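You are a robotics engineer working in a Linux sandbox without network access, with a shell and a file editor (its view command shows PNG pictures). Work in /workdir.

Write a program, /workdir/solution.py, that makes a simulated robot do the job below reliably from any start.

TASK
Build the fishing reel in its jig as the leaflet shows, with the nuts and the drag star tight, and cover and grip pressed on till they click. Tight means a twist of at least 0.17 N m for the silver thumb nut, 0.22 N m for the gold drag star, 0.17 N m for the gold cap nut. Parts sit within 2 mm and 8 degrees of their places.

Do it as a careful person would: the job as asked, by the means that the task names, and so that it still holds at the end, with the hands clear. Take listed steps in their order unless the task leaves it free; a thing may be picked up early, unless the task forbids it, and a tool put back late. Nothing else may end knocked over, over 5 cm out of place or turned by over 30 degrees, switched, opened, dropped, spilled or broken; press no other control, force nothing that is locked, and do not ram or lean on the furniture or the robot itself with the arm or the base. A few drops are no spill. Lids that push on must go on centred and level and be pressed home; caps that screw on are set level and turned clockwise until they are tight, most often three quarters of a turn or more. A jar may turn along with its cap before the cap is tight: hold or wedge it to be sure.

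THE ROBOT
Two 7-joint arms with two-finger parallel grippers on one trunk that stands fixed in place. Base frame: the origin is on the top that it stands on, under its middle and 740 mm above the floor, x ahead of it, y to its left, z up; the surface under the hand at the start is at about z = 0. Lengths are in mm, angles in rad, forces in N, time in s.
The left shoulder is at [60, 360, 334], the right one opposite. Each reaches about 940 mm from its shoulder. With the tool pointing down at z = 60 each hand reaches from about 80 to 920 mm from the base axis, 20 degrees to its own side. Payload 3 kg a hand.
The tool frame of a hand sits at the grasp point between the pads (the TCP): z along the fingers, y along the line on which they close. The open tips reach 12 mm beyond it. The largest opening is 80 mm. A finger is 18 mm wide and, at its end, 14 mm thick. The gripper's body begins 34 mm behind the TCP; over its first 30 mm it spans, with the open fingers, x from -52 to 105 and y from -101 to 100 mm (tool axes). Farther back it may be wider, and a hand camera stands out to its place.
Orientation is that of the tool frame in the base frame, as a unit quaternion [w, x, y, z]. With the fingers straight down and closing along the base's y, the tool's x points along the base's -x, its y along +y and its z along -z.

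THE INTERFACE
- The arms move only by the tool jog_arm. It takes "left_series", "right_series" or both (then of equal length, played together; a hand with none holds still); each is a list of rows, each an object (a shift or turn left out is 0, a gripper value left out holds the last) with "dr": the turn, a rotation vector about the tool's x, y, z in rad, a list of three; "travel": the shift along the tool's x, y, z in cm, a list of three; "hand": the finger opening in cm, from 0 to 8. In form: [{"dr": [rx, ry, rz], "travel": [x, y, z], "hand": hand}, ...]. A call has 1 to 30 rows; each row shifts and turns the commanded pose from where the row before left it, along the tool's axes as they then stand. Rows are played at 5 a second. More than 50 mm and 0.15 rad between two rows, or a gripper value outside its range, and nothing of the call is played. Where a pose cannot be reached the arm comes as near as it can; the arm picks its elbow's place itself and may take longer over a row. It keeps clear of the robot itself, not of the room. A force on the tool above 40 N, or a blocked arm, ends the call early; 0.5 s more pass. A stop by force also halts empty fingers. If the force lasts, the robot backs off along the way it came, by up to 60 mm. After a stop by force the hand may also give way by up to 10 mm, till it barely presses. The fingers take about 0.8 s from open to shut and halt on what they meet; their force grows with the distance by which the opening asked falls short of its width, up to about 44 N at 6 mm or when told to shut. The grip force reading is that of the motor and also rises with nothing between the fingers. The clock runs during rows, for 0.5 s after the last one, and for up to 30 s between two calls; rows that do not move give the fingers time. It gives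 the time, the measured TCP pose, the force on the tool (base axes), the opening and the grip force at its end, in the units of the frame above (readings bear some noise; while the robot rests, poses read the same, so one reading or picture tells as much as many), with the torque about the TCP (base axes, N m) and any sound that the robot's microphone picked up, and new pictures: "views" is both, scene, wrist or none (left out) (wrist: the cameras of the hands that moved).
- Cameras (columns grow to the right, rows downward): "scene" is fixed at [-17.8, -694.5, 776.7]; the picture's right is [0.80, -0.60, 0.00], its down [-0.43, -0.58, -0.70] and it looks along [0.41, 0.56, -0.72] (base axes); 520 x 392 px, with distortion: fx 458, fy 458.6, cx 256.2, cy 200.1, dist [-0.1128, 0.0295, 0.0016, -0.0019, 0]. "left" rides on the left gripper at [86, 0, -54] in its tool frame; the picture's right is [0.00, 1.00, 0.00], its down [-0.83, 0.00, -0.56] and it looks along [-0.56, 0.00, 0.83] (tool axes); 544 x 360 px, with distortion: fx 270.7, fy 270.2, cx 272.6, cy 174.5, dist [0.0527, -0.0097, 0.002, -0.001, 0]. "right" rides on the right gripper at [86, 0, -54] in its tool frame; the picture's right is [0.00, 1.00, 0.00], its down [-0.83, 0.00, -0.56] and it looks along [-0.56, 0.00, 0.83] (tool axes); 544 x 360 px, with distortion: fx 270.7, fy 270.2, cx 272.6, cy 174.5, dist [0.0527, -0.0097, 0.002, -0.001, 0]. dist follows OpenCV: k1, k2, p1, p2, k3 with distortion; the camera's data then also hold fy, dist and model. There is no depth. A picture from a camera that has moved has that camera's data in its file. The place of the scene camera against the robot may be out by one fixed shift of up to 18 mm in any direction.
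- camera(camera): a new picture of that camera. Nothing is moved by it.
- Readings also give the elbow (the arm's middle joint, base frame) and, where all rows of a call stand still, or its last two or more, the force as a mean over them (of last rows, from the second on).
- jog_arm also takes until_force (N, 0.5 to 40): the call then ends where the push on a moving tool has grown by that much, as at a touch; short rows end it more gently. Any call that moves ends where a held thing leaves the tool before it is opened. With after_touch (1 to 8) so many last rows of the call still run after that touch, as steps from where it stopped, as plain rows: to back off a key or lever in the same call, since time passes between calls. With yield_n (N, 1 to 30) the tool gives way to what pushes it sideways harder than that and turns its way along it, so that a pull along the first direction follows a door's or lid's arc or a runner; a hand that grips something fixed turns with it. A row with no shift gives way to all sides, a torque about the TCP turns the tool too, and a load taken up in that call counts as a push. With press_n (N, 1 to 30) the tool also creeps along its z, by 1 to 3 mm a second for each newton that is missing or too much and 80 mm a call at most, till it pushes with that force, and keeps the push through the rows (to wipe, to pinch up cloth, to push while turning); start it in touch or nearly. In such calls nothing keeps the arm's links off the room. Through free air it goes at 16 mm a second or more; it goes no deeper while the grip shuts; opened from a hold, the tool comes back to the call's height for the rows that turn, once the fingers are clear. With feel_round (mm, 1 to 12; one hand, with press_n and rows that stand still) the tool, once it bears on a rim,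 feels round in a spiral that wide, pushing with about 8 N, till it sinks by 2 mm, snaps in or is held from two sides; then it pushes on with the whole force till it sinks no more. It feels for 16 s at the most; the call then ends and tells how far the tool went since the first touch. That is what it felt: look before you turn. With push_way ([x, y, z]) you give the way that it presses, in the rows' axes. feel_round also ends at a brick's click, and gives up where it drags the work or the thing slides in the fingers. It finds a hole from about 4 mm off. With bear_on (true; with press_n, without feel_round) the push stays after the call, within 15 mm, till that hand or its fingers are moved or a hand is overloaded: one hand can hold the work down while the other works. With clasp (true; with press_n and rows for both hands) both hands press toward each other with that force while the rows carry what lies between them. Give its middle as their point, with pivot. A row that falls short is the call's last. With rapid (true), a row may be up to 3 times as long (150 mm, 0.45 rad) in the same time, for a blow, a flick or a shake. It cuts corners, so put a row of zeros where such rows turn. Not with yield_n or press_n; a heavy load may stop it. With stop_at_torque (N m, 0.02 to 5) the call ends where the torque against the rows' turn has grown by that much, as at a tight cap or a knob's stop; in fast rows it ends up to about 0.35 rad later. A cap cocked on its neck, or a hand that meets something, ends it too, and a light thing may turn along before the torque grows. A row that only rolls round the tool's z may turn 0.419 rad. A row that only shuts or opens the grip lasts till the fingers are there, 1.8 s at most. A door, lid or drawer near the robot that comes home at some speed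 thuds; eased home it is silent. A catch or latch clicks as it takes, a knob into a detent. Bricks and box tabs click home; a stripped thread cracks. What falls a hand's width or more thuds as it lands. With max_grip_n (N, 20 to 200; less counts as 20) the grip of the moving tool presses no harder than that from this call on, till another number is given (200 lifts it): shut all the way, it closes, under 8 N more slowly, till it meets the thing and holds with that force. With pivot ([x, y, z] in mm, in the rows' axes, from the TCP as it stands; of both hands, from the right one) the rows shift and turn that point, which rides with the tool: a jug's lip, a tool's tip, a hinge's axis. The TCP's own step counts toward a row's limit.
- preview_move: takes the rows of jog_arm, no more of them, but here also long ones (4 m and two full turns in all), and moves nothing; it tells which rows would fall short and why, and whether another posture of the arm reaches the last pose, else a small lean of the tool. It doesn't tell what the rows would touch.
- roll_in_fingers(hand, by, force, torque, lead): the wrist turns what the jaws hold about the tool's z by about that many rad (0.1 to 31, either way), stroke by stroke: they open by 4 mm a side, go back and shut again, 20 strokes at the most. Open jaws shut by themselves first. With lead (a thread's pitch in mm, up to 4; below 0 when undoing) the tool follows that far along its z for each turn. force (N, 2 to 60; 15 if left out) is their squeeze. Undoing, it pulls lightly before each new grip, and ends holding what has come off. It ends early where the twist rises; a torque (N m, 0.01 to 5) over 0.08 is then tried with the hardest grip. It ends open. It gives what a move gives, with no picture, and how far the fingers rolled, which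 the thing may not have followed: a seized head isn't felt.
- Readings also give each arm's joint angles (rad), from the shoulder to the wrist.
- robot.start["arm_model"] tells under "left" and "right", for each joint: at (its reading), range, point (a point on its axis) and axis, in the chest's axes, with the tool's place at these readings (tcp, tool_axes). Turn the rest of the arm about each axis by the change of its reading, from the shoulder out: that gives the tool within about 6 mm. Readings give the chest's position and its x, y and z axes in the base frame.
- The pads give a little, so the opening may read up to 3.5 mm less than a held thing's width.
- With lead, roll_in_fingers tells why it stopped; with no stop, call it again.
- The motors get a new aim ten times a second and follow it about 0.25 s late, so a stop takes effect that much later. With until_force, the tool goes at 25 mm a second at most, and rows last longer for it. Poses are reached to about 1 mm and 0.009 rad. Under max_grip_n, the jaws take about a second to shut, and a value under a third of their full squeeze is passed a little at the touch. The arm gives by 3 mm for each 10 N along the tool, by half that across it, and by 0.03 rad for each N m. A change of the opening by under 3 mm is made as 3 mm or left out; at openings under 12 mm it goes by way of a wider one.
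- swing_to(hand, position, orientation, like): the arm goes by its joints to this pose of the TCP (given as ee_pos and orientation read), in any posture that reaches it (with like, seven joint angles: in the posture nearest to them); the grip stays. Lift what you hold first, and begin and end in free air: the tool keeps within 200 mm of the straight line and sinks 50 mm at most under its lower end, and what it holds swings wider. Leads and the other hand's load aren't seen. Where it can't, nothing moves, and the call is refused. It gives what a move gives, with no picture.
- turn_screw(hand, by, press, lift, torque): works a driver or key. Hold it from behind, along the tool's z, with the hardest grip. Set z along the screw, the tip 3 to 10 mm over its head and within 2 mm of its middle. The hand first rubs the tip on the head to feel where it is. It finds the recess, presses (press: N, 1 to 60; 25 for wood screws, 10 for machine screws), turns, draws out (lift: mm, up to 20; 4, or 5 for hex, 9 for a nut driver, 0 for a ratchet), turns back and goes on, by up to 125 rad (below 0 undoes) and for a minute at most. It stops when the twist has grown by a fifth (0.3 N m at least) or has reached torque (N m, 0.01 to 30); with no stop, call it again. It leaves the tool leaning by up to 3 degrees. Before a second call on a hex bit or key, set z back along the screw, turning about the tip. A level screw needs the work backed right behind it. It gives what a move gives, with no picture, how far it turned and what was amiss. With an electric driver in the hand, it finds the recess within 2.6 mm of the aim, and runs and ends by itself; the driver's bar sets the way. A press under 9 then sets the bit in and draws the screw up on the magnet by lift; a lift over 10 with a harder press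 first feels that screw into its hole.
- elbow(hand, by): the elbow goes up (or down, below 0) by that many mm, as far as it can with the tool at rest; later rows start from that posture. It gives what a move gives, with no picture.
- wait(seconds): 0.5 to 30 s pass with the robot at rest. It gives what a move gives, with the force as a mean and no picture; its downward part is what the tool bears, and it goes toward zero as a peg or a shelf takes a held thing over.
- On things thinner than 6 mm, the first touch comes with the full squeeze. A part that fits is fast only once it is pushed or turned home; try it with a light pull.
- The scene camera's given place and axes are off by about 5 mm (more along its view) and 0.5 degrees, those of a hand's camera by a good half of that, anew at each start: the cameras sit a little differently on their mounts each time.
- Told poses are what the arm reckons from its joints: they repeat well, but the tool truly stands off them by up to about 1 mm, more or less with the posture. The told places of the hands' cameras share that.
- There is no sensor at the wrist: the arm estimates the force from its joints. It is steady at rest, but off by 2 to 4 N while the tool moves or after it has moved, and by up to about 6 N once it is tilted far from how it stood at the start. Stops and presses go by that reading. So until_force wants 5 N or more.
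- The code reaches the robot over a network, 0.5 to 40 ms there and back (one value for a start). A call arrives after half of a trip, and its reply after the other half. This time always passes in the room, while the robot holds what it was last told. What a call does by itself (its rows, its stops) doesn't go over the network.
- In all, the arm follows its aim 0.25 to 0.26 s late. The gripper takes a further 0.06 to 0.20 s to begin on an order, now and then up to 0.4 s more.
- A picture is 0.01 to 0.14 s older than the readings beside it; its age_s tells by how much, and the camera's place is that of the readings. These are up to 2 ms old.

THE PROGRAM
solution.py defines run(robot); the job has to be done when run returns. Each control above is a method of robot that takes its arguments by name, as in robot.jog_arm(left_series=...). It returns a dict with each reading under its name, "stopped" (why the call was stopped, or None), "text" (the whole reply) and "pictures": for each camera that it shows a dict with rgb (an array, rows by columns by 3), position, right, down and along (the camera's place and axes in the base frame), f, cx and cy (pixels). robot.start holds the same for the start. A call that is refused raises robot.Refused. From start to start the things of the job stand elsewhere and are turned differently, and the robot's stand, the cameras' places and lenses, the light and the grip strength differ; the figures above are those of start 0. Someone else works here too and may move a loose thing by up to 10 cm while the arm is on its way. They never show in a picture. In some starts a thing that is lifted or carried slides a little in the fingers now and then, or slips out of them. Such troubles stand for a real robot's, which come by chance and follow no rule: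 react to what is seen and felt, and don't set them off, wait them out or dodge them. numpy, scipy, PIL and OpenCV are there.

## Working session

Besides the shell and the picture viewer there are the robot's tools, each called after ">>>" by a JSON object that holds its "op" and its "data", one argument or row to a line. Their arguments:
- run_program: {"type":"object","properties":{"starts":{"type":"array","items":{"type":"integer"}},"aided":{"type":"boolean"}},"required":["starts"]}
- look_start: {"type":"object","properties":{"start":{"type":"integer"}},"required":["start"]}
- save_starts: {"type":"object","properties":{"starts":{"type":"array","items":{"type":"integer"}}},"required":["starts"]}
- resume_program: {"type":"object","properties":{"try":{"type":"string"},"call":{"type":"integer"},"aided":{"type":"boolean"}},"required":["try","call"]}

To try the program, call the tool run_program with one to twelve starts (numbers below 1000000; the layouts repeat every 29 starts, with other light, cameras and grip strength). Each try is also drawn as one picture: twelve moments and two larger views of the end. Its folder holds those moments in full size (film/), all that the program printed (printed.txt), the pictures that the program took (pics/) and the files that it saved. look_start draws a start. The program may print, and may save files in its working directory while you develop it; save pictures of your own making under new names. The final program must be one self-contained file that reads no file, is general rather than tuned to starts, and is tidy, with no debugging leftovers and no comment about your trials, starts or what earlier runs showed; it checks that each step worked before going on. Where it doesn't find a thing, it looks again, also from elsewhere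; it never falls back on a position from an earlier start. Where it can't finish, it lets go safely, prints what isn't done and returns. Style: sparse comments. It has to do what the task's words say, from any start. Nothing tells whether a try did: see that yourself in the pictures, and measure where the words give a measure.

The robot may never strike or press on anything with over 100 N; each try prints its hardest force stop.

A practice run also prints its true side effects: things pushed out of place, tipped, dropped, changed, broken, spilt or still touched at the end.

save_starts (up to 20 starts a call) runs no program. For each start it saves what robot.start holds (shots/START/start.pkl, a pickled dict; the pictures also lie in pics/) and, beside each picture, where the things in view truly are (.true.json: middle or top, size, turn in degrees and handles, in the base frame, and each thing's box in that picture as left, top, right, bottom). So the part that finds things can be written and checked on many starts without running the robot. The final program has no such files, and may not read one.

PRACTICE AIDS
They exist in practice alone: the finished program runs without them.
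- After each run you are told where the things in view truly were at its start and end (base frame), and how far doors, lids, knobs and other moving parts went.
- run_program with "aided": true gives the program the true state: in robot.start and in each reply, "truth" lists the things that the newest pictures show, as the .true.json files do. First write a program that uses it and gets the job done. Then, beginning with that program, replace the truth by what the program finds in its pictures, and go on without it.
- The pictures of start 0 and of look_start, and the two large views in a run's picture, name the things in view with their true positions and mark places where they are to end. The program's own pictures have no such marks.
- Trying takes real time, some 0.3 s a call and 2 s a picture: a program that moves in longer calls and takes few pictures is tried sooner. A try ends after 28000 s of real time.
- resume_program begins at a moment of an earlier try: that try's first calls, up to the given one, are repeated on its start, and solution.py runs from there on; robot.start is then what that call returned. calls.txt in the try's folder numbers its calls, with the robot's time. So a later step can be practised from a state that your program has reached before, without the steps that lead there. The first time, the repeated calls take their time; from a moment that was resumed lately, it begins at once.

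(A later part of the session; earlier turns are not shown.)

```bash
cd /workdir/dev; cat grasp.py bench.py
```

```text
class Hand(Arm):
    """An arm, and what it does with its fingers."""

    def close_on(self, kind, width, force=GENTLE):
        self.grip(0, force)
        if not -3.5 < self.gap - width < 2:
            raise Trouble(f"the {kind} is not held as it should be")

    def take(self, part, hold, width):
        """Come down on the part and grip it."""
        tool = part.pose @ hold
        self.move(shifted(tool, Z * 30), shifted(tool, Z * 12), until_force=12)
        self.jog(tool, step=3, until_force=8)
        if self.tool[2, 3] - tool[2, 3] > 2.5:
            raise Trouble(f"something is in the way at the {part.kind}")
        self.close_on(part.kind, width)
        log("  gap", self.gap, width, self.read("finger_force"), (inv(tool) @ self.tool)[:3, 3], self.read("contact_force"))  #D
        self.room.remove(part)
        held = inv(self.tool) @ part.pose
        self.load, self.load_gap, self.load_down = part, self.gap, -tool[2, :3]
        self.load_pose = self.load_seen = shifted(held, Y * (inv(hold)[1, 3] - held[1, 3]))
        view = self.look()
        if part.kind == "head plate":
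            view.screen([])
            turned = turned_to_holes(view.tool @ self.load_pose, [view], SHAFT, np.arange(-15, 15.1, 0.5))
            log("  holes", np.degrees(yaw_of(turned @ inv(view.tool @ self.load_pose))))  #D
            self.load_pose = self.load_seen = inv(view.tool) @ turned
        self.has_slid(view, (X, -X))
        self.load_seen = self.fit_load(view, self.load_seen)

    def fit_load(self, view, guess):
        spread, reaches = (0.5, 0.3, 1, 0.003, 0.04, 0.003), (3, 2, 1.5, 1.5)
        return inv(view.tool) @ refine(self.load.shape, view.tool @ guess, [view], spread, reaches, 0.01, axes=view.tool)

    def has_slid(self, view, ways=None):
        """Whether the picture shows the load to have slid between the pads, as by its weight; if so, follow it."""
        shape, ways = self.load.shape, unit(np.array(ways or (self.load_down, -view.tool[2, :3])) * [1, 0, 1])
        view.screen([])
        guesses = shifted(self.load_seen, np.vstack([np.outer(np.arange(2, 13), way) for way in ways]))
        likeliest = np.argsort(-total(shape, view.tool @ guesses, [view]))[:3]
        fits = [self.fit_load(view, guess) for guess in (self.load_seen, *guesses[likeliest])]
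        marks = np.array([likeness(self.load.kind, view.tool @ fit, [view]) for fit in fits]) - [0, 0.1, 0.1, 0.1]
        seen = fits[marks.argmax()]
        before, now = (apply(view.tool @ place, shape.corners) for place in (self.load_seen, seen))
        shift, pixels = (np.linalg.norm(d, axis=1).mean() for d in (now - before, view.project(now) - view.project(before)))
        log("   held", (now - before).mean(0) @ view.tool[:3, :3], "px", pixels, marks, "true", off_truth(Thing(self.load.kind, view.tool @ self.load_pose), view.tool))  #D
        note(view, "held", [Thing(self.load.kind, view.tool @ seen)])  #D
        if shift < 2 or pixels < 3:
            return False
        log("   SLID")  #D
        self.load_pose, self.load_seen = seen @ inv(self.load_seen) @ self.load_pose, seen
        return True

    def let_go(self, height):
        """Open the fingers a little, and rise to the height."""
        self.load = None
        self.grip(max(self.gap + 7, 13))
        self.jog(shifted(self.aim, Z * max(10, height - self.aim[2, 3])), step=12, until_force=15)

    def withdraw(self):
        for _ in range(5):
            if self.tool_room(self.tool[None])[0] > 12:
                break
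            self.jog(shifted(self.aim, Z * 30), step=10, until_force=15)

    def lowest_hover(self, tool, q, rise):
        """The lowest free place over the tool pose, and the posture for it."""
        tools = shifted(tool, (rise + np.arange(0, 130, 8.0))[:, None] * Z)
        joints, slack = self.chain.solve(tools, q, rounds=20)
        ok = (self.free_room(joints, self.other.home) > 12) & (slack > 0.03)
        best = ok.argmax() if ok.any() else max((slack > 0.03).sum() - 1, 0)
        return tools[best], joints[best]

    def hover_over(self, tool, q, rise):
        hover, q = self.lowest_hover(tool, q, rise)
        self.other.park()
        self.travel(q, hover)

    def lower(self, height):
        """Go straight down; False if the load bears on something before."""
        for _ in range(12):
            reply = self.jog(shifted(self.aim, Z * (height - self.aim[2, 3])), step=2, until_force=8)  #D-reply
            level = self.tool[2, 3]
            log("   lower", level - height, self.read("contact_force"), bool(reply["stopped"]), heard(reply))  #D
            if level < height + 1:
                return True
            self.jog(shifted(self.aim, Z * (level - 2.5 - self.aim[2, 3])), step=1.25)
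            if self.tool[2, 3] > level - 1:
                break
        return False

    def feel(self, centre):
        """Bear lightly on the rim and circle outward until the load sinks."""
        level, angles = self.tool[2, 3], np.sqrt(np.arange(20, 1000, 14.0))
        spiral = centre + np.c_[np.cos(angles), np.sin(angles)] * angles[:, None] * 0.1
        for arc in np.array_split(spiral, len(spiral) // 3):
            self.jog(*pose(np.c_[arc, np.full(len(arc), level - 2.2)], self.aim[:3, :3]))
            if self.tool[2, 3] < level - 1.1:
                log("   felt", self.tool[:2, 3] - centre, self.read("contact_force"))  #D
                self.jog(pose([*self.tool[:2, 3], level - 2.2], self.aim[:3, :3]))
                return True
        log("   felt nothing")  #D
        self.jog(pose([*centre, level - 1], self.aim[:3, :3]), step=1)
        return False

    def press(self, top, gap):
        """Push on the point with upright fingertips until it clicks."""
        tool = pose(top + Z * 12, align(self.aim[:3, 2], -Z) @ self.aim[:3, :3])
        self.grip(gap)
        self.hover_over(tool, self.joints, 30)
        self.move(shifted(tool, Z * 12), until_force=10)
        self.jog(tool, step=3, until_force=7)
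        pushes = 0
        for _ in range(20):
            reply = self.jog(shifted(self.aim, -Z))
            log("   press", self.tool[:3, 3] - tool[:3, 3], self.read("contact_force"), heard(reply), reply["stopped"])  #D
            pushes += self.clicks > 0
            if pushes > 2 or reply["stopped"] or self.read("contact_force")[2] > 33:
                break
        self.jog(shifted(self.aim, Z * 45), step=10)

    def leeway(self, axis, tool, part, gap):
        """The angles, clockwise about the upright axis, between which the open hand is free to turn."""
        angles = deg(np.arange(-216, 217, 8))
        q = self.joints + np.outer(angles, np.eye(7)[6])
        free = (self.chain.slack(q)[:, 6] > 0.3) & (self.link_room(q, self.other.joints) > 2)
        free &= self.room.hand_room(axis @ spin(-angles) @ inv(axis) @ tool, gap, self.room.points([part]))[0] > 3
        spans = ndimage.label(free | (np.abs(angles - STROKE / 2) < STROKE / 2 + 0.01))[0]
        angles = angles[spans == spans[len(angles) // 2]]
        return max(angles[0], angles[-1] - 3 * STROKE), angles[-1]

    def roll(self, axis, tool, start, end, pace, **options):
        """Turn about the axis from one (angle, height) to another; returns where it ended, and whether by a stop."""
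        angles, heights = np.linspace(start, end, int(abs(end[0] - start[0]) / pace) + 2)[1:].T
        arc = shifted(axis @ spin(-angles) @ inv(axis) @ tool, Z * heights[:, None])
        pivot = ((inv(tool) @ axis)[:3, 3] * [1, 1, 0]).tolist()
        stopped = bool(self.jog(*arc, twist=0.45, pivot=pivot, rapid=pace > 0.15, **options)["stopped"])
        return np.array([end[0] + yaw_of(arc[-1] @ inv(self.tool)), end[1]]), stopped

    def screw(self, part, tool, width):
        """Run the part down its thread in quick strokes, and tighten it in slow ones; `tool` holds it on its seat."""
        (pitch, force), axis, q = THREADS[part.kind], pose(part.pose[:3, 3]), self.joints
        low, high = self.leeway(axis, tool, part, width + 8)
        lead, at = pitch / (2 * np.pi), np.array([0, self.tool[2, 3] - tool[2, 3]])
        height = np.clip(at[1], 0, 6.3 * pitch)
        log("  screw", np.degrees([low, high]), at[1], q)  #D
        easy, turned, stops = height / lead - deg(290), 0.0, 0
        while stops < 3:
            if turned > easy + 6 * np.pi:
                raise Trouble(f"the {part.kind} does not get tight")
            quick = turned < easy - 0.1
            start = np.array([low + ((turned - low + 0.05) % STROKE - 0.05) * (part.kind in SPINS), max(height - lead * turned, 0)])
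            self.grip(self.gap + 9)
            if self.roll(axis, tool, at, start, 0.42)[1]:
                raise Trouble(f"the hand cannot turn round the {part.kind}")
            if np.abs(self.joints - q)[:6].max() > 0.3:
                self.swing(self.aim, q + np.eye(7)[6] * start[0])
            self.close_on(part.kind, width, GENTLE if quick else force)
            span = max(min(high - start[0], easy - turned if quick else STROKE), 0.3)
            end = start + span * np.array([1, -lead - 0.2])
            at, stopped = self.roll(axis, tool, start, end, 0.42) if quick else self.roll(axis, tool, start, end, 0.13, stop_at_torque=0.28)
            turned += at[0] - start[0]
            stops = stops + 1 if stopped and not quick and at[0] - start[0] < 0.22 else 0
            log("   stroke", np.degrees(start[0]), np.degrees(at[0] - start[0]), stopped, turned / 2 / np.pi, self.gap, self.read("finger_force"), self.read("contact_force"), self.read("torque")[2], self.tool[2, 3] - tool[2, 3], peek(self, part.kind, not quick or turned < 5))  #D
        at[1] = start[1]
        self.roll(axis, tool, at, at + [deg(25), 0], 0.06)
        log("   last", self.gap, self.read("torque")[2], peek(self, part.kind, True))  #D
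class Bench:
    """Keeps track of where things are."""

    def __init__(self, arms, room):
        self.arms, self.room, self.scout = arms, room, Scout(arms, room)
        self.missing = LARGE + SMALL

    def overview(self, shift):
        views = []
        for arm in self.arms:
            for x, y, headings in ((310, 230, [0, 20, -20]), (430, 300, [90, -90, 180])):
                tools = view_poses(np.array([x + shift, arm.side * (y + shift), 0.0]), [480, 430], [10, 0], headings)
                for tool, q in list(zip(*self.scout.stances(arm, tools, (0.0,))[:2]))[:1]:
                    views += self.scout.look_from(arm, tool, q)
        return views

    def find_fixtures(self, views):
        room, (x, y) = self.room, self.room.jig.pose[:2, 3]
        for view in views:
            view.screen([room.jig, *room.trunk])
        room.boards = [find_fixture(kind, x + np.arange(-90, 220, 15), y + side * np.arange(180, 400, 15), (-10, 0, 10), views)
                       for kind, side in (("left board", 1), ("right board", -1))]
        room.leaflet = find_fixture("leaflet", x + np.arange(100, 330, 15), y + np.arange(-200, 200, 15), (-8, 0, 8), views,
                                    pose(rot=turn(X * np.pi / 2)))
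        for view in views:
            view.screen([room.jig, room.leaflet, *room.trunk])
        room.mat = find_mat(views, room.jig.pose[:3, 3])

    def learn(self):
        room, views = self.room, []
        for arm in self.arms:
            arm.jog(shifted(arm.tool, Z * max(0, 400 - arm.tool[2, 3])))
        for arm in sorted(self.arms, key=lambda a: a.side * a.tool[1, 3]):
            arm.park()
        for shift in (0, -50, 50):
            views += self.overview(shift)
            room.jig = find_fixture("jig", range(150, 480, 12), range(-250, 350, 12), (0, 30, 60), views)
            if quality(room.jig, views)[0] > 0.45:
                break
        else:
            raise Trouble("the jig is not to be seen")
        self.find_fixtures(views)
        for arm in self.arms:
            close = []
            for distance, slope in [(190, 35), (190, 35), (180, 10), (260, 45), (190, 35), (230, 25), (200, 45), (200, 20)]:
                close += self.scout.look_at(room.jig.pose[:3, 3] + 60 * Z, distance, close, slope, [arm], [room.jig])
                if len(close) >= 5 and calibrate(room.jig, close) > 0.3:
                    break
            else:
                raise Trouble("the jig does not look as it should")
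        self.find_fixtures(views)
        room.built.append(Thing("tail plate", room.jig.pose))
        self.search()

    def claim(self, views):
        """Look for the missing parts in these pictures."""
        for _ in range(3 if views else 0):
            for kinds in [[kind] for kind in LARGE if kind in self.missing] + [[kind for kind in self.missing if kind in SMALL]]:
                for part in find_parts(kinds, views, self.room) if kinds else ():
                    self.keep(part, self.room.parts)
                    log("  found", part.kind, part.middle, np.degrees(tilt_of(part.pose)), part.score, off_truth(part))  #D

    def search(self, kind=None, near=None):
        """Look for a missing part, or for all of them: first near a place, then all over the bench."""
        if near is not None:
            views = []
            for _ in range(3):
                views += self.scout.look_at([*near[:2], 10], 300, views, 20)
            self.claim(views)
        for offset in (0, 40, 20):
            if kind in self.missing if kind else self.missing:
                log("  survey for", kind, self.missing)  #D
                self.claim(self.scout.survey(offset=offset))

    def lose(self, part):
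        self.room.remove(part)
        self.missing.append(part.kind)

    def keep(self, part, group):
        self.missing.remove(part.kind)
        group.append(part)

    def shown(self, thing, views):
        for view in views:
            view.screen(self.room.things([thing]), thing)
        return quality(thing, views)

    def review(self, views, target):
        """Follow any other part that these pictures show to have been moved."""
        for part in list(self.room.parts):
            fit, shown = self.shown(part, views)
            if part is not target and shown > 0.7 and fit < 0.05:
                self.lose(part)
                found, before = find_parts([part.kind], views, self.room), part.middle
                part.pose = found[0].pose if found else part.pose
                self.keep(part, self.room.parts)
                log("  review", part.kind, before, fit, shown, part.middle if found else None)  #D
                if np.linalg.norm(part.middle - before) > 10:
                    raise Trouble(f"the {part.kind} was moved")

    def inspect(self, part):
        """Find the part afresh in close pictures, and return them."""
        views = []
        for slope in (40, 15, 40)[:2 + (self.room.plain_floor(part, part) is None or tilt_of(part.pose) > 0.1)]:
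            views += self.scout.look_at(part.middle, 150 + part.shape.radius, views, slope, without=[part])
        self.lose(part)
        for found in find_parts([part.kind], views, self.room, part.middle) if views else ():
            self.shown(found, views)
            part.pose = settle(found, views, self.room).pose
            self.keep(part, self.room.parts)
            self.review(views, part)
            return views
        for view in views: note(view, "gone", [part])  #D
        self.search(part.kind, part.middle)
        raise Trouble(f"the {part.kind} was not where it had been seen")

    def stereo(self, arm, tool, q, target, without=()):
        """Two pictures of the target with the hand turned alike: one from aside, then one from the tool pose."""
        shifts = lattice(range(-75, 76, 25), range(-75, 76, 25), [10, 40, 80, 120]).reshape(-1, 3)
        tools = shifted(tool, np.vstack([np.zeros(3), shifts]))
        joints, slack = arm.chain.solve(tools, q, rounds=20)
        ways = unit(from_tools(tools, CAMERA[None])[:, 0] - target)
        rim = target + np.vstack([14 * np.eye(3), -14 * np.eye(3)[:2]])
        screens = [t for t in self.room.things(without) if np.linalg.norm(t.middle - target) < 120 + t.shape.radius]
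        worth = np.minimum(np.arccos(np.clip(ways @ ways[0], -1, 1)), 0.55) + 0.3 * ways[:, 2]
        worth += self.scout.sees(arm, joints, tools, rim, screens).mean(1) - np.linalg.norm(tools[:, :3, 3] - target, axis=1) / 600
        worth[(slack < 0.05) | (arm.free_room(joints, arm.other.home) < 18)] = -np.inf
        views = self.scout.look_from(arm, tools[worth.argmax()], joints[worth.argmax()]) if worth.max() > -np.inf else []
        arm.other.park()
        arm.travel(joints[0], tool)
        return views + [arm.look()]
```

```bash
cd /workdir/dev; cat plan.py steps.py
```

```text
Plan = namedtuple("Plan", "cost arm width gap pick pick_joints goal place_joints drop hold")
RISES = np.array([0, 3, 6, 10, 14, 18, 23, 28, 34, 41, 50, 62, 76, 92, 110.0])
HOVER, STROKE = 45.0, deg(72)


@cache
def holds_of(kind, site, lean):
    """The site's frames, and the ways to set the leaning pads on it: cost, tool pose, and the frames that allow it."""
    frames = pose([*site.at, 0]) @ spin(deg(site.azimuths))
    offsets = lattice(np.arange(-9, 10, 3), [0], np.arange(site.low - 10, site.high + 13, 1.5)).reshape(-1, 3)
    tools = pose(offsets, turn(Y * deg(lean)) @ DOWN)
    line = into_tools(tools, np.arange(site.low + 0.25, site.high, 0.5)[:, None] * Z)
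    touch = (np.abs(line[..., 0]) < 7.5) & (np.abs(line[..., 2] - 2) < 9.6)
    share = np.minimum(touch.sum(1) / 2 / min(site.high - site.low, 15), 1)
    middle = (line * touch[..., None]).sum(1) / np.maximum(touch.sum(1), 1)[:, None]
    costs = site.cost + 3 * (1 - share) + 0.08 * np.abs(middle[:, 0]) + 0.04 * np.abs(middle[:, 2] - 2)
    holds = []
    for i in sorted(np.flatnonzero(share > 0.4), key=lambda i: costs[i]):
        fits = hand_distance(into_tools(frames @ tools[i], shape_of(kind).shell), site.width + 4).min(1) > 1.4
        holds += [(costs[i], tools[i], fits)] * bool(fits.any())
    return frames, holds


def downs_of(part):
    """Ways for a part to rest: as usual, else on its side."""
    return usual_down(part.kind), *[d for d in part.shape.rests if abs(d @ usual_down(part.kind)) < 0.5][:1]


def squeeze_cost(room, over):
    return np.where((room > 0.8) & (over > 0.3), 0.5 * np.maximum(0, 4 - room) ** 1.5 + np.maximum(0, 2 - over), np.inf)


class Planner:
    """Finds an arm and a hold with which a part can be both picked up and set down."""

    def __init__(self, arms, room):
        self.arms, self.room = arms, room

    def reach(self, arm, tools, rise, roll=0.0):
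        """Postures for the tool poses from which the arm can rise and roll on, and their costs."""
        flat = tools.reshape(-1, 4, 4)
        q, cost = np.zeros((len(flat), 7)), np.full(len(flat), np.inf)
        stretch = np.linalg.norm(flat[:, :3, 3] - arm.chain.point[0], axis=1)
        ok = (flat[:, 2, 2] < -0.4) & (stretch < 900)
        if ok.any():
            q[ok], cost[ok] = arm.postures(flat[ok])
        cost += np.maximum(0, stretch - 600) / 200
        for goals in (shifted(flat, Z * rise), flat @ spin(roll))[:1 + bool(roll)]:
            ok = np.isfinite(cost)
            if ok.any():
                there, slack = arm.chain.solve(goals[ok], q[ok], rounds=16)
                fine = (slack > 0.05) & (arm.link_room(there, arm.other.home) > 2)
                cost[ok] += np.where(fine, 4 * np.maximum(0, 0.25 - slack), np.inf)
        return q.reshape(*tools.shape[:-2], 7), cost.reshape(tools.shape[:-2])

    def swept(self, tools, gap, points, rises):
        """The cost of each tool pose at each rise, for a hand that comes straight down to it."""
        room, over = self.room.hand_room(shifted(tools[:, None], rises[:, None] * Z).reshape(-1, 4, 4), gap, points, 6.0)
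        room = np.minimum.accumulate(room.reshape(len(tools), -1)[:, ::-1], 1)[:, ::-1]
        return squeeze_cost(room, over.reshape(room.shape))

    def pick_costs(self, tools, width, part, others):
        gaps = np.minimum(width + np.array([14, 7]), 80)
        costs = [self.swept(tools, gap, np.vstack([others, part.points]), np.array([0, 12, 27, HOVER]))[:, 0] for gap in gaps]
        shut = self.swept(tools, width, others, np.zeros(1))[:, 0]
        return np.min(costs, 0) + shut / 2, gaps[np.argmin(costs, 0)]

    def place_costs(self, tools, width, others, drop, roll, limit=np.inf):
        gap, costs = min(width + 6, 80), np.full((len(tools), len(RISES)), np.inf)
        ok = self.swept(tools, gap, others, RISES[RISES <= drop][-1:])[:, 0] < limit
        if ok.any():
            costs[ok] = self.swept(tools[ok], gap, others, RISES) + np.where(RISES <= drop, 0.06 * RISES, np.inf)
            for angle in np.linspace(0, roll, 4)[1:] if roll else ():
                costs[ok, 0] = np.maximum(costs[ok, 0], self.swept(tools[ok] @ spin(angle), gap, others, RISES[:1])[:, 0])
        return costs.min(1), RISES[costs.argmin(1)]

    def plan(self, part, goals, lean=0, drop=0, rise=HOVER, roll=0.0, limit=np.inf):
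        """The best way to bring the part to one of the goals, or None."""
        starts, best = part.pose @ twins(part.kind), None
        others = self.room.points([part])
        ends = [others[cKDTree(places[:, :3, 3]).query(others)[0] < 260] for places in (starts, goals)]
        leans = [0] if roll else (-8, *range(-180, 180, 15))
        for price, site, slant in sorted((site.cost + abs(slant - lean) / 20, site, slant) for site in SITES[part.kind] for slant in leans):
            frames = pose([*site.at, 0]) @ spin(deg(site.azimuths))
            sides = [places[:, None] @ frames for places in (starts, goals)]
            rough = [side @ pose(Z * site.high, turn(Y * deg(slant)) @ DOWN) for side in sides]
            if price >= limit or not ((rough[0][..., 2, 2] < -0.4).any(0) & (rough[1][..., 2, 2] < -0.4).any(0)).any():
                continue
            joints, picks = map(np.array, zip(*(self.reach(arm, rough[0], HOVER) for arm in self.arms)))
            if np.isinf(picks).all():
                continue
            later, places = map(np.array, zip(*(self.reach(arm, rough[1], rise, roll) for arm in self.arms)))
            for cost, hold, fits in holds_of(part.kind, site, slant)[1]:
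                cost += price - site.cost
                if roll and hold[0, 3]:
                    continue
                up, down = picks + np.where(fits, 0, np.inf), places.copy()
                gap, fall = np.zeros(up.shape[1:]), np.zeros(down.shape[1:])
                least = (cost + down + up.min(1, keepdims=True)).min(0)
                use = least < limit
                down[:, ~use] = np.inf
                if use.any():
                    extra, fall[use] = self.place_costs(sides[1][use] @ hold, site.width, ends[1], drop, roll, limit - least[use])
                    down[:, use] += extra
                use = (cost + up + down.min(1, keepdims=True) < limit).any(0)
                if not use.any():
                    continue
                extra, gap[use] = self.pick_costs(sides[0][use] @ hold, site.width, part, ends[0])
                up[:, use] += extra
                up[:, ~use] = np.inf
                totals = cost + up.min(1) + down.min(1)
                a, f = np.unravel_index(totals.argmin(), totals.shape)
                if totals[a, f] < limit:
                    s, g = up[a, :, f].argmin(), down[a, :, f].argmin()
                    best = Plan(totals[a, f], self.arms[a], site.width, gap[s, f], sides[0][s, f] @ hold, joints[a][s, f],
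                                goals[g], later[a][g, f], fall[g, f], frames[f] @ hold)
                    limit = best.cost - 0.15
        return best

    def spots(self, part, count=3):
        """Level free places in good reach of both arms."""
        cells = lattice(np.arange(150, 520, 15), self.room.jig.pose[1, 3] + np.arange(-360, 361, 15), [0]).reshape(-1, 3)
        size = np.linalg.norm(part.shape.high[:2] - part.shape.middle[:2]) + 6
        cells[:, 2] = self.room.floor(cells, size)
        points = self.room.points([part])
        free = cKDTree(points[points[:, 2] < 110, :2]).query(cells[:, :2])[0] - size
        reach = np.array([np.linalg.norm((cells - arm.chain.point[0])[:, :2], axis=1) for arm in self.arms])
        worth = np.minimum(free, 60) - 0.3 * np.maximum(0, 350 - reach.min(0)) - 0.05 * np.maximum(0, reach.max(0) - 550)
        worth[(cells[:, 2] != self.room.floor(cells, -size)) | (cells[:, 2] > 10) | (free < 10)] = -np.inf
        spots = []
        while len(spots) < count and np.isfinite(worth).any():
            spots.append(cells[worth.argmax()])
            worth[np.linalg.norm(cells - spots[-1], axis=1) < 90] = -np.inf
        return np.array(spots)

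    def rest_goals(self, part, down):
        rots = spin(deg(np.arange(0, 360, 30))) @ pose(rot=align(down, -Z))
        lift = Z * (part.shape.corners @ down).max() - rots[:, :3, :3] @ part.shape.middle * [1, 1, 0]
        goals = shifted(rots, self.spots(part)[:, None] + lift).reshape(-1, 4, 4)
        return goals if abs(down[2]) > 0.9 or part.kind in SPINS else (goals[:, None] @ twins(part.kind, 2)).reshape(-1, 4, 4)

    def put_down(self, arm):
        """A free place for what the arm holds, and the posture for it."""
        part, others = arm.load, self.room.points()
        for down in (*downs_of(part), max(part.shape.rests, key=lambda d: -(arm.tool @ arm.load_pose)[2, :3] @ d)):
            goals = self.rest_goals(part, down)
            tools = goals @ inv(arm.load_pose)
            q, cost = self.reach(arm, tools, HOVER)
            ok = np.isfinite(cost)
            if ok.any():
                cost[ok] += self.place_costs(tools[ok], arm.gap, others, 3, 0)[0] + 0.1 * np.linalg.norm(q[ok] - arm.joints, axis=1)
            if np.isfinite(cost).any():
                return goals[cost.argmin()], q[cost.argmin()]
        raise Trouble(f"there is no place to put the {part.kind} down")
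# A line along which the pads may close on a part, and the directions from which they may do so.
Site = namedtuple("Site", "at width low high azimuths cost", defaults=((0,), 0.0))
AROUND, ACROSS = tuple(range(0, 360, 20)), (0, 180)
SITES = {
    "bush": [Site((0, 0), 22, 6.7, 16)],
    "spool": [Site((0, 0), 6.2, 72, 91), Site((0, 0), 71, 65, 67, cost=3)],
    "pillar": [Site((0, 0), 13, 40, 64)],
    "foot": [Site((0, 0), 57, 40, 64, ACROSS), *(Site(at, 13, 44, 64, AROUND, 4) for at in TUBES)],
    "head plate": [Site(SHAFT, 12, 25, 57, AROUND)],
    "nut": [Site((0, 0), 25, 4, 14)],
    "gear": [Site((0, 0), 34, 0, 10)],
    "pinion": [Site((0, 0), 13.6, 0, 12)],
    "black washer": [Site((0, 0), 30, 0, 2.5)],
    "steel washer": [Site((0, 0), 30, 0, 3)],
    "sleeve": [Site((0, 0), 18, 2, 17)],
    "cover": [Site((0, 0), 43, 5, 25, ACROSS), Site((0, 0), 43, 5, 25, (20, 160, 200, 340), 1)],
    "star": [Site((7, 0), 52, 2, 10.7, ACROSS)],
    "crank": [*(Site((x, 0), 18, 0, 8, ACROSS, abs(x - 14) / 15) for x in (14, 0, 32)), Site(PIN, 5.6, 10, 29, AROUND, 5)],
    "cap": [Site((0, 0), 24.8, 0, 10.3)],
    "grip": [Site((0, 0), 26.8, 8, 28)],
}
SPINS = {"foot": 1, "head plate": 1, "cover": 1, "crank": 1, "star": 5}
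REVERSIBLE = ("pillar", "foot", "gear", "pinion", "black washer", "steel washer")

# The leaflet's steps. Heights of the part's underside over the bench: where it ends, and where it meets its host's rim.
# It comes down from `clear` mm over that rim, with the hand leaning by about `lean`, and may fall the last `drop` mm.
Step = namedtuple("Step", "kind host at seat entry lean drop finish clear", defaults=(0, 0, None, 8))
STEPS = [
    Step("bush", "tail plate", (0, 0), 21, 27.5, -8),
    Step("spool", "tail plate", (0, 0), 24.3, 37, 15),
    Step("foot", "tail plate", (polar(44, 30)[0], 0), 27.6, 97.5, 60, 50),
    *(Step("pillar", "tail plate", at, 27.6, 111, 15, 25) for at in LONG_RODS),
    Step("head plate", "tail plate", (0, 0), 91.7, 111, 15, clear=12),
    *(Step("nut", "frame", at, 101.7, 111, finish="screw") for at in LONG_RODS),
    Step("pinion", "frame", (0, 0), 101.7, 116, 30, 3),
    Step("gear", "frame", SHAFT, 101.7, 150, 30, 20),
    Step("black washer", "frame", SHAFT, 111.7, 150, 30, 15),
    Step("steel washer", "frame", SHAFT, 114.2, 150, 30, 15),
    Step("black washer", "frame", SHAFT, 117, 150, 30, 15),
    Step("sleeve", "frame", SHAFT, 119.5, 150, 30, 10),
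    Step("cover", "frame", SHAFT, 101.7, 116, 15, finish="click"),
    Step("star", "frame", SHAFT, 137, 150, finish="screw"),
    Step("crank", "frame", SHAFT, 150.7, 157.7, 15, clear=15),
    Step("cap", "frame", SHAFT, 158.7, 167.4, finish="screw"),
    Step("grip", "crank", PIN, 158.7, 180.2, finish="click"),
]

# Pitch, and the squeeze at which the pads slip on the part at nearly twice the twist that it needs.
THREADS = {"nut": (1.0, 44), "star": (1.25, 26), "cap": (1.0, 44)}


def usual_down(kind):
    return X if kind == "foot" else -Z


@cache
def twins(kind, spins=None):
    """The turns of a part's own frame that leave it looking the same."""
    turns = spin(np.linspace(0, 2 * np.pi, spins or SPINS.get(kind, 36), endpoint=False))
    flip = pose(Z * shape_of(kind).high[2], turn(X * np.pi))
    return np.vstack([turns, flip @ turns]) if kind in REVERSIBLE else turns
```

```bash
cd /workdir/dev; cat arm.py room.py
```

```text
CLUTTER, GENTLE = 110.0, 20


class Trouble(Exception):
    """A step did not go as planned."""


class Refusal(Trouble):
    """The robot turned a call down and did not move."""


class Arm:
    def __init__(self, robot, readings, hand, room):
        self.robot, self.readings, self.hand, self.room = robot, readings, hand, room
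        self.side = 1 if hand == "left" else -1
        self.chain = Chain(readings["arm_model"][hand], np.array(readings["chest position"]), readings["chest axes"])
        self.aim = self.tool
        self.mount, self.white = np.eye(4), white_of(readings["pictures"][hand])
        room.trunk.append(Thing("arm base", pose(self.chain.point[0] * [1, 1, 0])))
        self.other = self.load = self.load_pose = self.load_seen = self.load_gap = self.load_down = None
        self.shut, self.clicks, self.shunned = False, 0, []
        rests = [pose([x, y * self.side, z], DOWN) for x, y, z in ((320, 360, 660), (390, 330, 380), (330, 40, 380))]
        self.rests = self.chain.solve(np.array(rests), swivel=0.0)[0]
        self.home = self.rests[0]

    def read(self, name):
        return np.array(self.readings[f"{self.hand}_{name}"])

    @property
    def tool(self):
        return pose(self.read("ee_pos"), Rotation.from_quat(self.read("orientation"), scalar_first=True).as_matrix())

    @property
    def joints(self):
        return self.read("joint angles")

    @property
    def gap(self):
        return float(self.read("finger_gap"))

    @property
    def parked(self):
        return np.abs(self.joints - self.home).max() < 0.15

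    def call(self, name, **arguments):
        try:
            reply = getattr(self.robot, name)(**arguments)
        except self.robot.Refused as refusal:
            raise Refusal(f"{name} was refused: {refusal}") from None
        self.readings.update(reply)
        self.clicks += any(sound in str(reply.get("heard")) for sound in ("snap", "click"))
        return reply

    def look(self):
        picture = self.call("camera", camera=self.hand)["pictures"][self.hand]
        view = View(picture, self.hand, self.tool, self.gap, self.mount, self.white)
        clouds = [apply(self.tool, cloud) for cloud in finger_clouds(self.gap)] + [apply(self.other.tool, BODY_CORNERS)]
        for arm, count in ((self, 13), (self.other, 19)):
            _, balls, radii = link_balls(arm.chain, arm.joints)
            clouds += [ball + radius * OUTLOOKS[::5] for ball, radius in zip(balls[0, 1:count], radii[1:])]
        for cloud in clouds:
            view.cover(view.bare, cloud, 3)
        return view

    def path(self, goals, step, twist):
        poses = [self.aim]
        for goal in goals:
            at = poses[-1]
            shift, rot = goal[:3, 3] - at[:3, 3], rotvec(at[:3, :3].T @ goal[:3, :3])
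            n = int(max(1, np.ceil(np.linalg.norm(shift) / step - 0.01), np.ceil(np.linalg.norm(rot) / twist)))
            share = np.arange(1, n + 1)[:, None] / n
            poses += list(pose(at[:3, 3] + share * shift, at[:3, :3] @ turn(share * rot)))
        return np.array(poses)

    def jog(self, *goals, step=30.0, twist=0.14, rest=0, **options):
        """Straight moves through the goals; the reply tells whether they were stopped."""
        poses = self.path(goals, step, twist)
        frames = poses @ pose(options.get("pivot", (0, 0, 0)))
        rows = [{"dr": rotvec(move[:3, :3]).tolist(), "travel": (move[:3, 3] / 10).tolist()} for move in inv(frames[:-1]) @ frames[1:]]
        rows += [{"travel": [0, 0, 0]}] * rest
        for i in range(0, len(rows), 30):
            reply = self.call("jog_arm", **{f"{self.hand}_series": rows[i:i + 30]}, **options)
            if reply["stopped"]:
                poses = self.path(goals, 0.2, 0.003)
                poses = poses[[np.linalg.norm((poses - self.tool)[:, :3] * [60, 60, 60, 1], axis=(1, 2)).argmin()]]
                break
        self.aim = poses[-1]
        if "measured" in (reply["stopped"] or "") or "press_n" in options or np.linalg.norm((self.aim - self.tool)[:3, 3]) > 15:
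            self.aim = self.tool
        self.mind_load()
        return reply

    def move(self, *goals, **options):
        reply = self.jog(*goals, **options)
        if reply["stopped"] or np.linalg.norm(self.tool[:3, 3] - goals[-1][:3, 3]) > 4:
            raise Trouble(f"the {self.hand} arm did not get through: {reply['stopped'] or 'out of reach'}")

    def grip(self, gap, force=GENTLE):
        self.call("jog_arm", **{f"{self.hand}_series": [{"hand": float(np.clip(gap, 0, 80)) / 10}]}, max_grip_n=force)
        self.shut = gap == 0

    @property
    def lost_load(self):
        return bool(self.load) and self.gap < self.load_gap - 2

    def mind_load(self):
        if self.lost_load:
            raise Trouble(f"the {self.load.kind} slipped out")

    def link_room(self, q, beside):
        """Distance of the arm from the walls, the tall things, itself and the other arm."""
        tools, balls, radii = link_balls(self.chain, q)
        moving, size = balls[:, 6:], radii[6:]
        room = [(np.minimum(self.room.wall_distance(moving), moving[..., 2] - 10) - size).min(1) - 5]
        tall = self.room.points([self.load])
        tall = tall[tall[:, 2] > 40]
        room.append((cKDTree(tall).query(moving, distance_upper_bound=150)[0] - size).min(1))
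        own = np.linalg.norm(balls[:, 13:, None] - balls[:, None, :7], axis=3) - radii[13:, None] - radii[:7]
        room.append(own.min((1, 2)) - 40)
        reach = hand_distance(into_tools(tools, balls[:, :15]), self.gap) - radii[:15]
        room.append(np.minimum(reach[:, :11].min(1), reach[:, 11:].min(1) + 12))
        far_tool, far, far_radii = link_balls(self.other.chain, beside)
        far = np.vstack([far[0], apply(far_tool[0], np.array([[0, -65, -70], [0, 65, -70], [85, 0, -65], [0, 0, -20]]))])
        far_radii = np.r_[far_radii, 58, 58, 32, 55]
        room.append((np.linalg.norm(moving[:, :, None] - far, axis=3) - size[:, None] - far_radii).min((1, 2)) - 28)
        reach = hand_distance(into_tools(tools, far), self.gap) - far_radii
        room.append(np.minimum(reach[:, :3].min(1) - 8, reach[:, 3:].min(1) - 28))
        return np.min(room, 0)

    def postures(self, goals, swivels=(0.0, 0.6, -0.6, 1.2, -1.2)):
        """A posture for each tool pose, and its cost (infinite where there is none)."""
        best, cost = np.zeros((len(goals), 7)), np.full(len(goals), np.inf)
        for swivel in swivels:
            todo = np.flatnonzero(cost > 0.3 + abs(swivel) / 2)
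            if not len(todo):
                break
            q, slack = self.chain.solve(goals[todo], swivel=swivel)
            room = self.link_room(q, self.other.home)
            new = abs(swivel) / 2 + 6 * np.maximum(0, 0.25 - slack) + np.maximum(0, 25 - room) / 12
            new += np.maximum(0, 300 - np.linalg.norm((goals[todo, :3, 3] - self.chain.point[0])[:, :2], axis=1)) / 50
            new += sum(8 * (np.abs(q - bad)[:, :6].max(1) < 0.3) for bad in self.shunned)
            new[(slack < 0.04) | (room < 2)] = np.inf
            better = new < cost[todo]
            best[todo[better]], cost[todo[better]] = q[better], new[better]
        return best, cost

    def tool_room(self, tools):
        """Distance of the hand and its load from the things on the bench."""
        points = self.room.points([self.load])
        room = np.minimum(*self.room.hand_room(tools, self.gap, points))
        if self.load:
            held = from_tools(tools @ self.load_pose, self.load.shape.shell[::3])
            room = np.minimum(room, cKDTree(points).query(held, distance_upper_bound=30)[0].min(1) - 2)
            room = np.minimum(room, np.minimum(held[..., 2] - self.room.floor(held, 3), self.room.wall_distance(held)).min(1))
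        return room

    def free_room(self, q, beside):
        return np.minimum(self.tool_room(self.chain.forward(q)[0]), self.link_room(q, beside) + 8)

    def route(self, goal):
        """Postures between which the arm can swing clear of everything, ending with the goal."""
        nodes = [self.joints, goal, *self.rests]
        for q in nodes[:2]:
            tool = self.chain.forward(q)[0][0]
            out = unit((tool[:3, 3] - self.chain.point[0]) * [1, 1, 0])
            lifted = [shifted(tool, up * Z + far * out) for up, far in product((50, 130, 230), (-50, 0, 60, 140))]
            lifted += [shifted(tool, -back * tool[:3, 2]) for back in (50, 130)]
            found, slack = self.chain.solve(np.array(lifted), q, rounds=25)
            nodes += list(found[slack > 0.03])
        nodes = np.array(nodes)
        room = self.free_room(nodes, self.other.joints)
        keep = (room > 12) | (np.arange(len(nodes)) < 2)
        nodes, need = nodes[keep], np.minimum(room[keep] - 1.5, 15)
        tools = self.chain.forward(nodes)[0]
        lowest = from_tools(tools @ self.load_pose, self.load.shape.corners)[..., 2].min(1) if self.load else np.inf
        depth = np.clip(CLUTTER - np.minimum(tools[:, 2, 3] - 15, lowest), 0, 30)
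        across = np.linalg.norm(tools[:, None, :2, 3] - tools[:, :2, 3], axis=2)
        length, checked = np.linalg.norm(nodes[:, None] - nodes, axis=2) + 0.6 + across * (depth[:, None] + depth) / 2500, set()
        while True:
            total, before = dijkstra(length, indices=0, return_predecessors=True)
            if np.isinf(total[1]):
                raise Trouble(f"the {self.hand} arm has no free way")
            path = [1]
            while path[0]:
                path.insert(0, before[path[0]])
            for a, b in set(zip(path, path[1:])) - checked:
                tools = self.chain.forward(nodes[[a, b]])[0]
                n = int(4 + np.linalg.norm(tools[0, :3, 3] - tools[1, :3, 3]) / 12 + np.abs(nodes[a] - nodes[b]).max() * 10)
                ends = np.minimum(np.arange(n)[:, None] * [1, -1] + [0, n - 1], 8) * 1.5 + need[[a, b]]
                between = self.free_room(np.linspace(nodes[a], nodes[b], n), self.other.joints)
                if (between < np.minimum(ends.min(1) - 1.5, 15)).any():
                    length[a, b] = length[b, a] = 0
                    break
                checked.add((a, b))
            else:
                return nodes[path[1:]]

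    def travel(self, q, tool=None):
        """Swing to the posture; one that cannot be got to is shunned from then on."""
        self.shunned.append(q)
        stops = []
        for node in self.route(q):
            last = stops[-1] if stops else self.joints
            n = int(np.ceil(np.abs(node - last)[:6].max() / 0.9 + 1e-6))
            stops += list(np.linspace(last, node, n + 1)[1:])
        for stop in stops:
            way = self.chain.forward(np.linspace(self.joints, stop, 6)[1:])[0]
            if tool is not None and stop is stops[-1]:
                way[-1] = tool
            try:
                self.swing(way[-1], stop)
            except Refusal:
                self.move(*way)
        self.shunned.pop()

    def swing(self, goal, q):
        reply = self.call("swing_to", hand=self.hand, position=goal[:3, 3].tolist(), like=q.tolist(),
                          orientation=Rotation.from_matrix(goal[:3, :3]).as_quat(scalar_first=True).tolist())
        self.aim = self.tool if reply["stopped"] else goal
        if reply["stopped"]:
            raise Trouble(f"the {self.hand} arm was stopped: {reply['stopped']}")
        self.mind_load()

    def park(self):
        if not self.parked:
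            self.travel(self.home)
def within(points, cloud, margin):
    """Those of the points that lie in the box round the cloud."""
    for axis in (2, 1, 0):
        points = points[(points[:, axis] > cloud[..., axis].min() - margin) & (points[:, axis] < cloud[..., axis].max() + margin)]
    return points


class Thing:
    def __init__(self, kind, place, score=0.0):
        self.kind, self.shape, self.pose, self.score = kind, shape_of(kind), place, score

    @property
    def middle(self):
        return apply(self.pose, self.shape.middle)

    @property
    def points(self):
        return apply(self.pose, self.shape.shell)

    def touches(self, other):
        return (np.linalg.norm(self.middle - other.middle) < self.shape.radius + other.shape.radius + 3
                and cKDTree(other.points).query(self.points[::2], distance_upper_bound=3.5)[0].min() < 3.5)

    def meets(self, other):
        """Whether a good part of either body lies within the other's outline."""
        return any((apply(inv(b.pose) @ a.pose, a.shape.skin[::5]) @ b.shape.facets[:, :3].T + b.shape.facets[:, 3] < 3)
                   .all(1).mean() > 0.3 for a, b in ((self, other), (other, self)) if np.linalg.norm(a.middle - b.middle) < 90)


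class Assembly:
    """Things that sit on each other, as one shape for the fit of edges."""

    def __init__(self, things, place):
        self.members, self.outlooks = [(thing.shape, inv(place) @ thing.pose) for thing in things], []
        self.point = np.vstack([apply(own, shape.point) for shape, own in self.members])
        self.tangent = np.vstack([shape.tangent @ own[:3, :3].T for shape, own in self.members])
        self.length, self.middle = np.hstack([shape.length for shape, _ in self.members]), np.zeros(3)

    def seen_edges(self, eye):
        for earlier, index in self.outlooks:
            if np.linalg.norm(eye - earlier) < 20:
                return index, None
        starts = np.cumsum([0] + [len(shape.point) for shape, _ in self.members])
        index = np.hstack([start + shape.seen_edges(apply(inv(own), eye))[0] for start, (shape, own) in zip(starts, self.members)])
        for start, end, (shape, own) in zip(starts, starts[1:], self.members):
            points = self.point[index] + 1.5 * unit(eye - self.point[index])
            index = index[(index >= start) & (index < end) | ~shape.hides(apply(inv(own), points), apply(inv(own), eye))]
        self.outlooks.append((eye, index))
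        return index, None


class Room:
    """What is known to stand on the bench."""

    def __init__(self):
        self.jig = self.leaflet = None
        self.trunk, self.boards, self.parts, self.built = [Thing("post", pose())], [], [], []
        self.mat, self.voids = np.array([[0.0, -500], [630, 590]]), []

    def things(self, without=()):
        return [t for t in (self.jig, self.leaflet, *self.trunk, *self.boards, *self.parts, *self.built)
                if t and t not in without]

    def remove(self, thing):
        for group in (self.parts, self.built):
            group[:] = [t for t in group if t is not thing]

    def seats(self, kind):
        board, spots = SEATS.get(kind, (0, []))
        return apply(self.boards[board].pose, np.reshape(spots, (-1, 3)))

    def floor(self, points, margin=0.0):
        """Height of the flat top under each point."""
        height = np.zeros(points.shape[:-1])
        for slab in filter(None, (*self.boards, self.jig)):
            (dx, dy, top), local = slab.shape.clouds[0].max(0), np.abs(apply(inv(slab.pose), points))
            height = np.maximum(height, top * ((local[..., 0] < dx + margin) & (local[..., 1] < dy + margin)))
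        return height

    def plain_floor(self, thing, same):
        """The height on which a thing must rest squarely, if it has nothing to lean on."""
        for seat in self.seats(thing.kind):
            if np.linalg.norm(thing.middle - thing.shape.middle - seat) < 3.5:
                return None if any(thing.touches(t) for t in self.parts if t is not same) else seat[2]
        heights = np.r_[self.floor(thing.points, 2), self.floor(thing.points, -2)]
        if np.ptp(heights) == 0 and not any(thing.touches(t) for t in self.things([same])):
            return heights[0]

    def wall_distance(self, points):
        return np.minimum(self.mat[1, 0] - points[..., 0], self.mat[1, 1] - points[..., 1])

    def on_bench(self, points):
        return ((points[..., :2] > self.mat[0]) & (points[..., :2] < self.mat[1])).all(-1)

    def points(self, without=()):
        return np.vstack([thing.points for thing in self.things(without)])

    def hand_room(self, tools, gap, points, cap=20.0):
        """For each tool pose: the hand's distance from things and walls, and its height over the flat tops."""
        room, over = np.full((2, len(tools)), cap)
        for boxes, corners, spare in ((BODY_BOXES, BODY_CORNERS, 1), (FINGER_BOXES, np.vstack(finger_clouds(gap)), 0)):
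            corners = from_tools(tools, corners)
            over = np.minimum(over, (corners[..., 2] - self.floor(corners, 2)).min(1) - spare)
            room = np.minimum(room, self.wall_distance(corners).min(1) - 5)
            around = within(points, corners, cap)
            for i in range(0, len(tools) if len(around) else 0, 16):
                near = within(around, corners[i:i + 16], cap)
                if len(near):
                    near = into_tools(tools[i:i + 16], near[::2] if spare and len(near) > 600 else near)
                    if not spare:
                        near[..., 1] = np.abs(near[..., 1]) - gap / 2
                    room[i:i + 16] = np.minimum(room[i:i + 16], box_distance(near, boxes).min(1) - spare)
        return room, over
```

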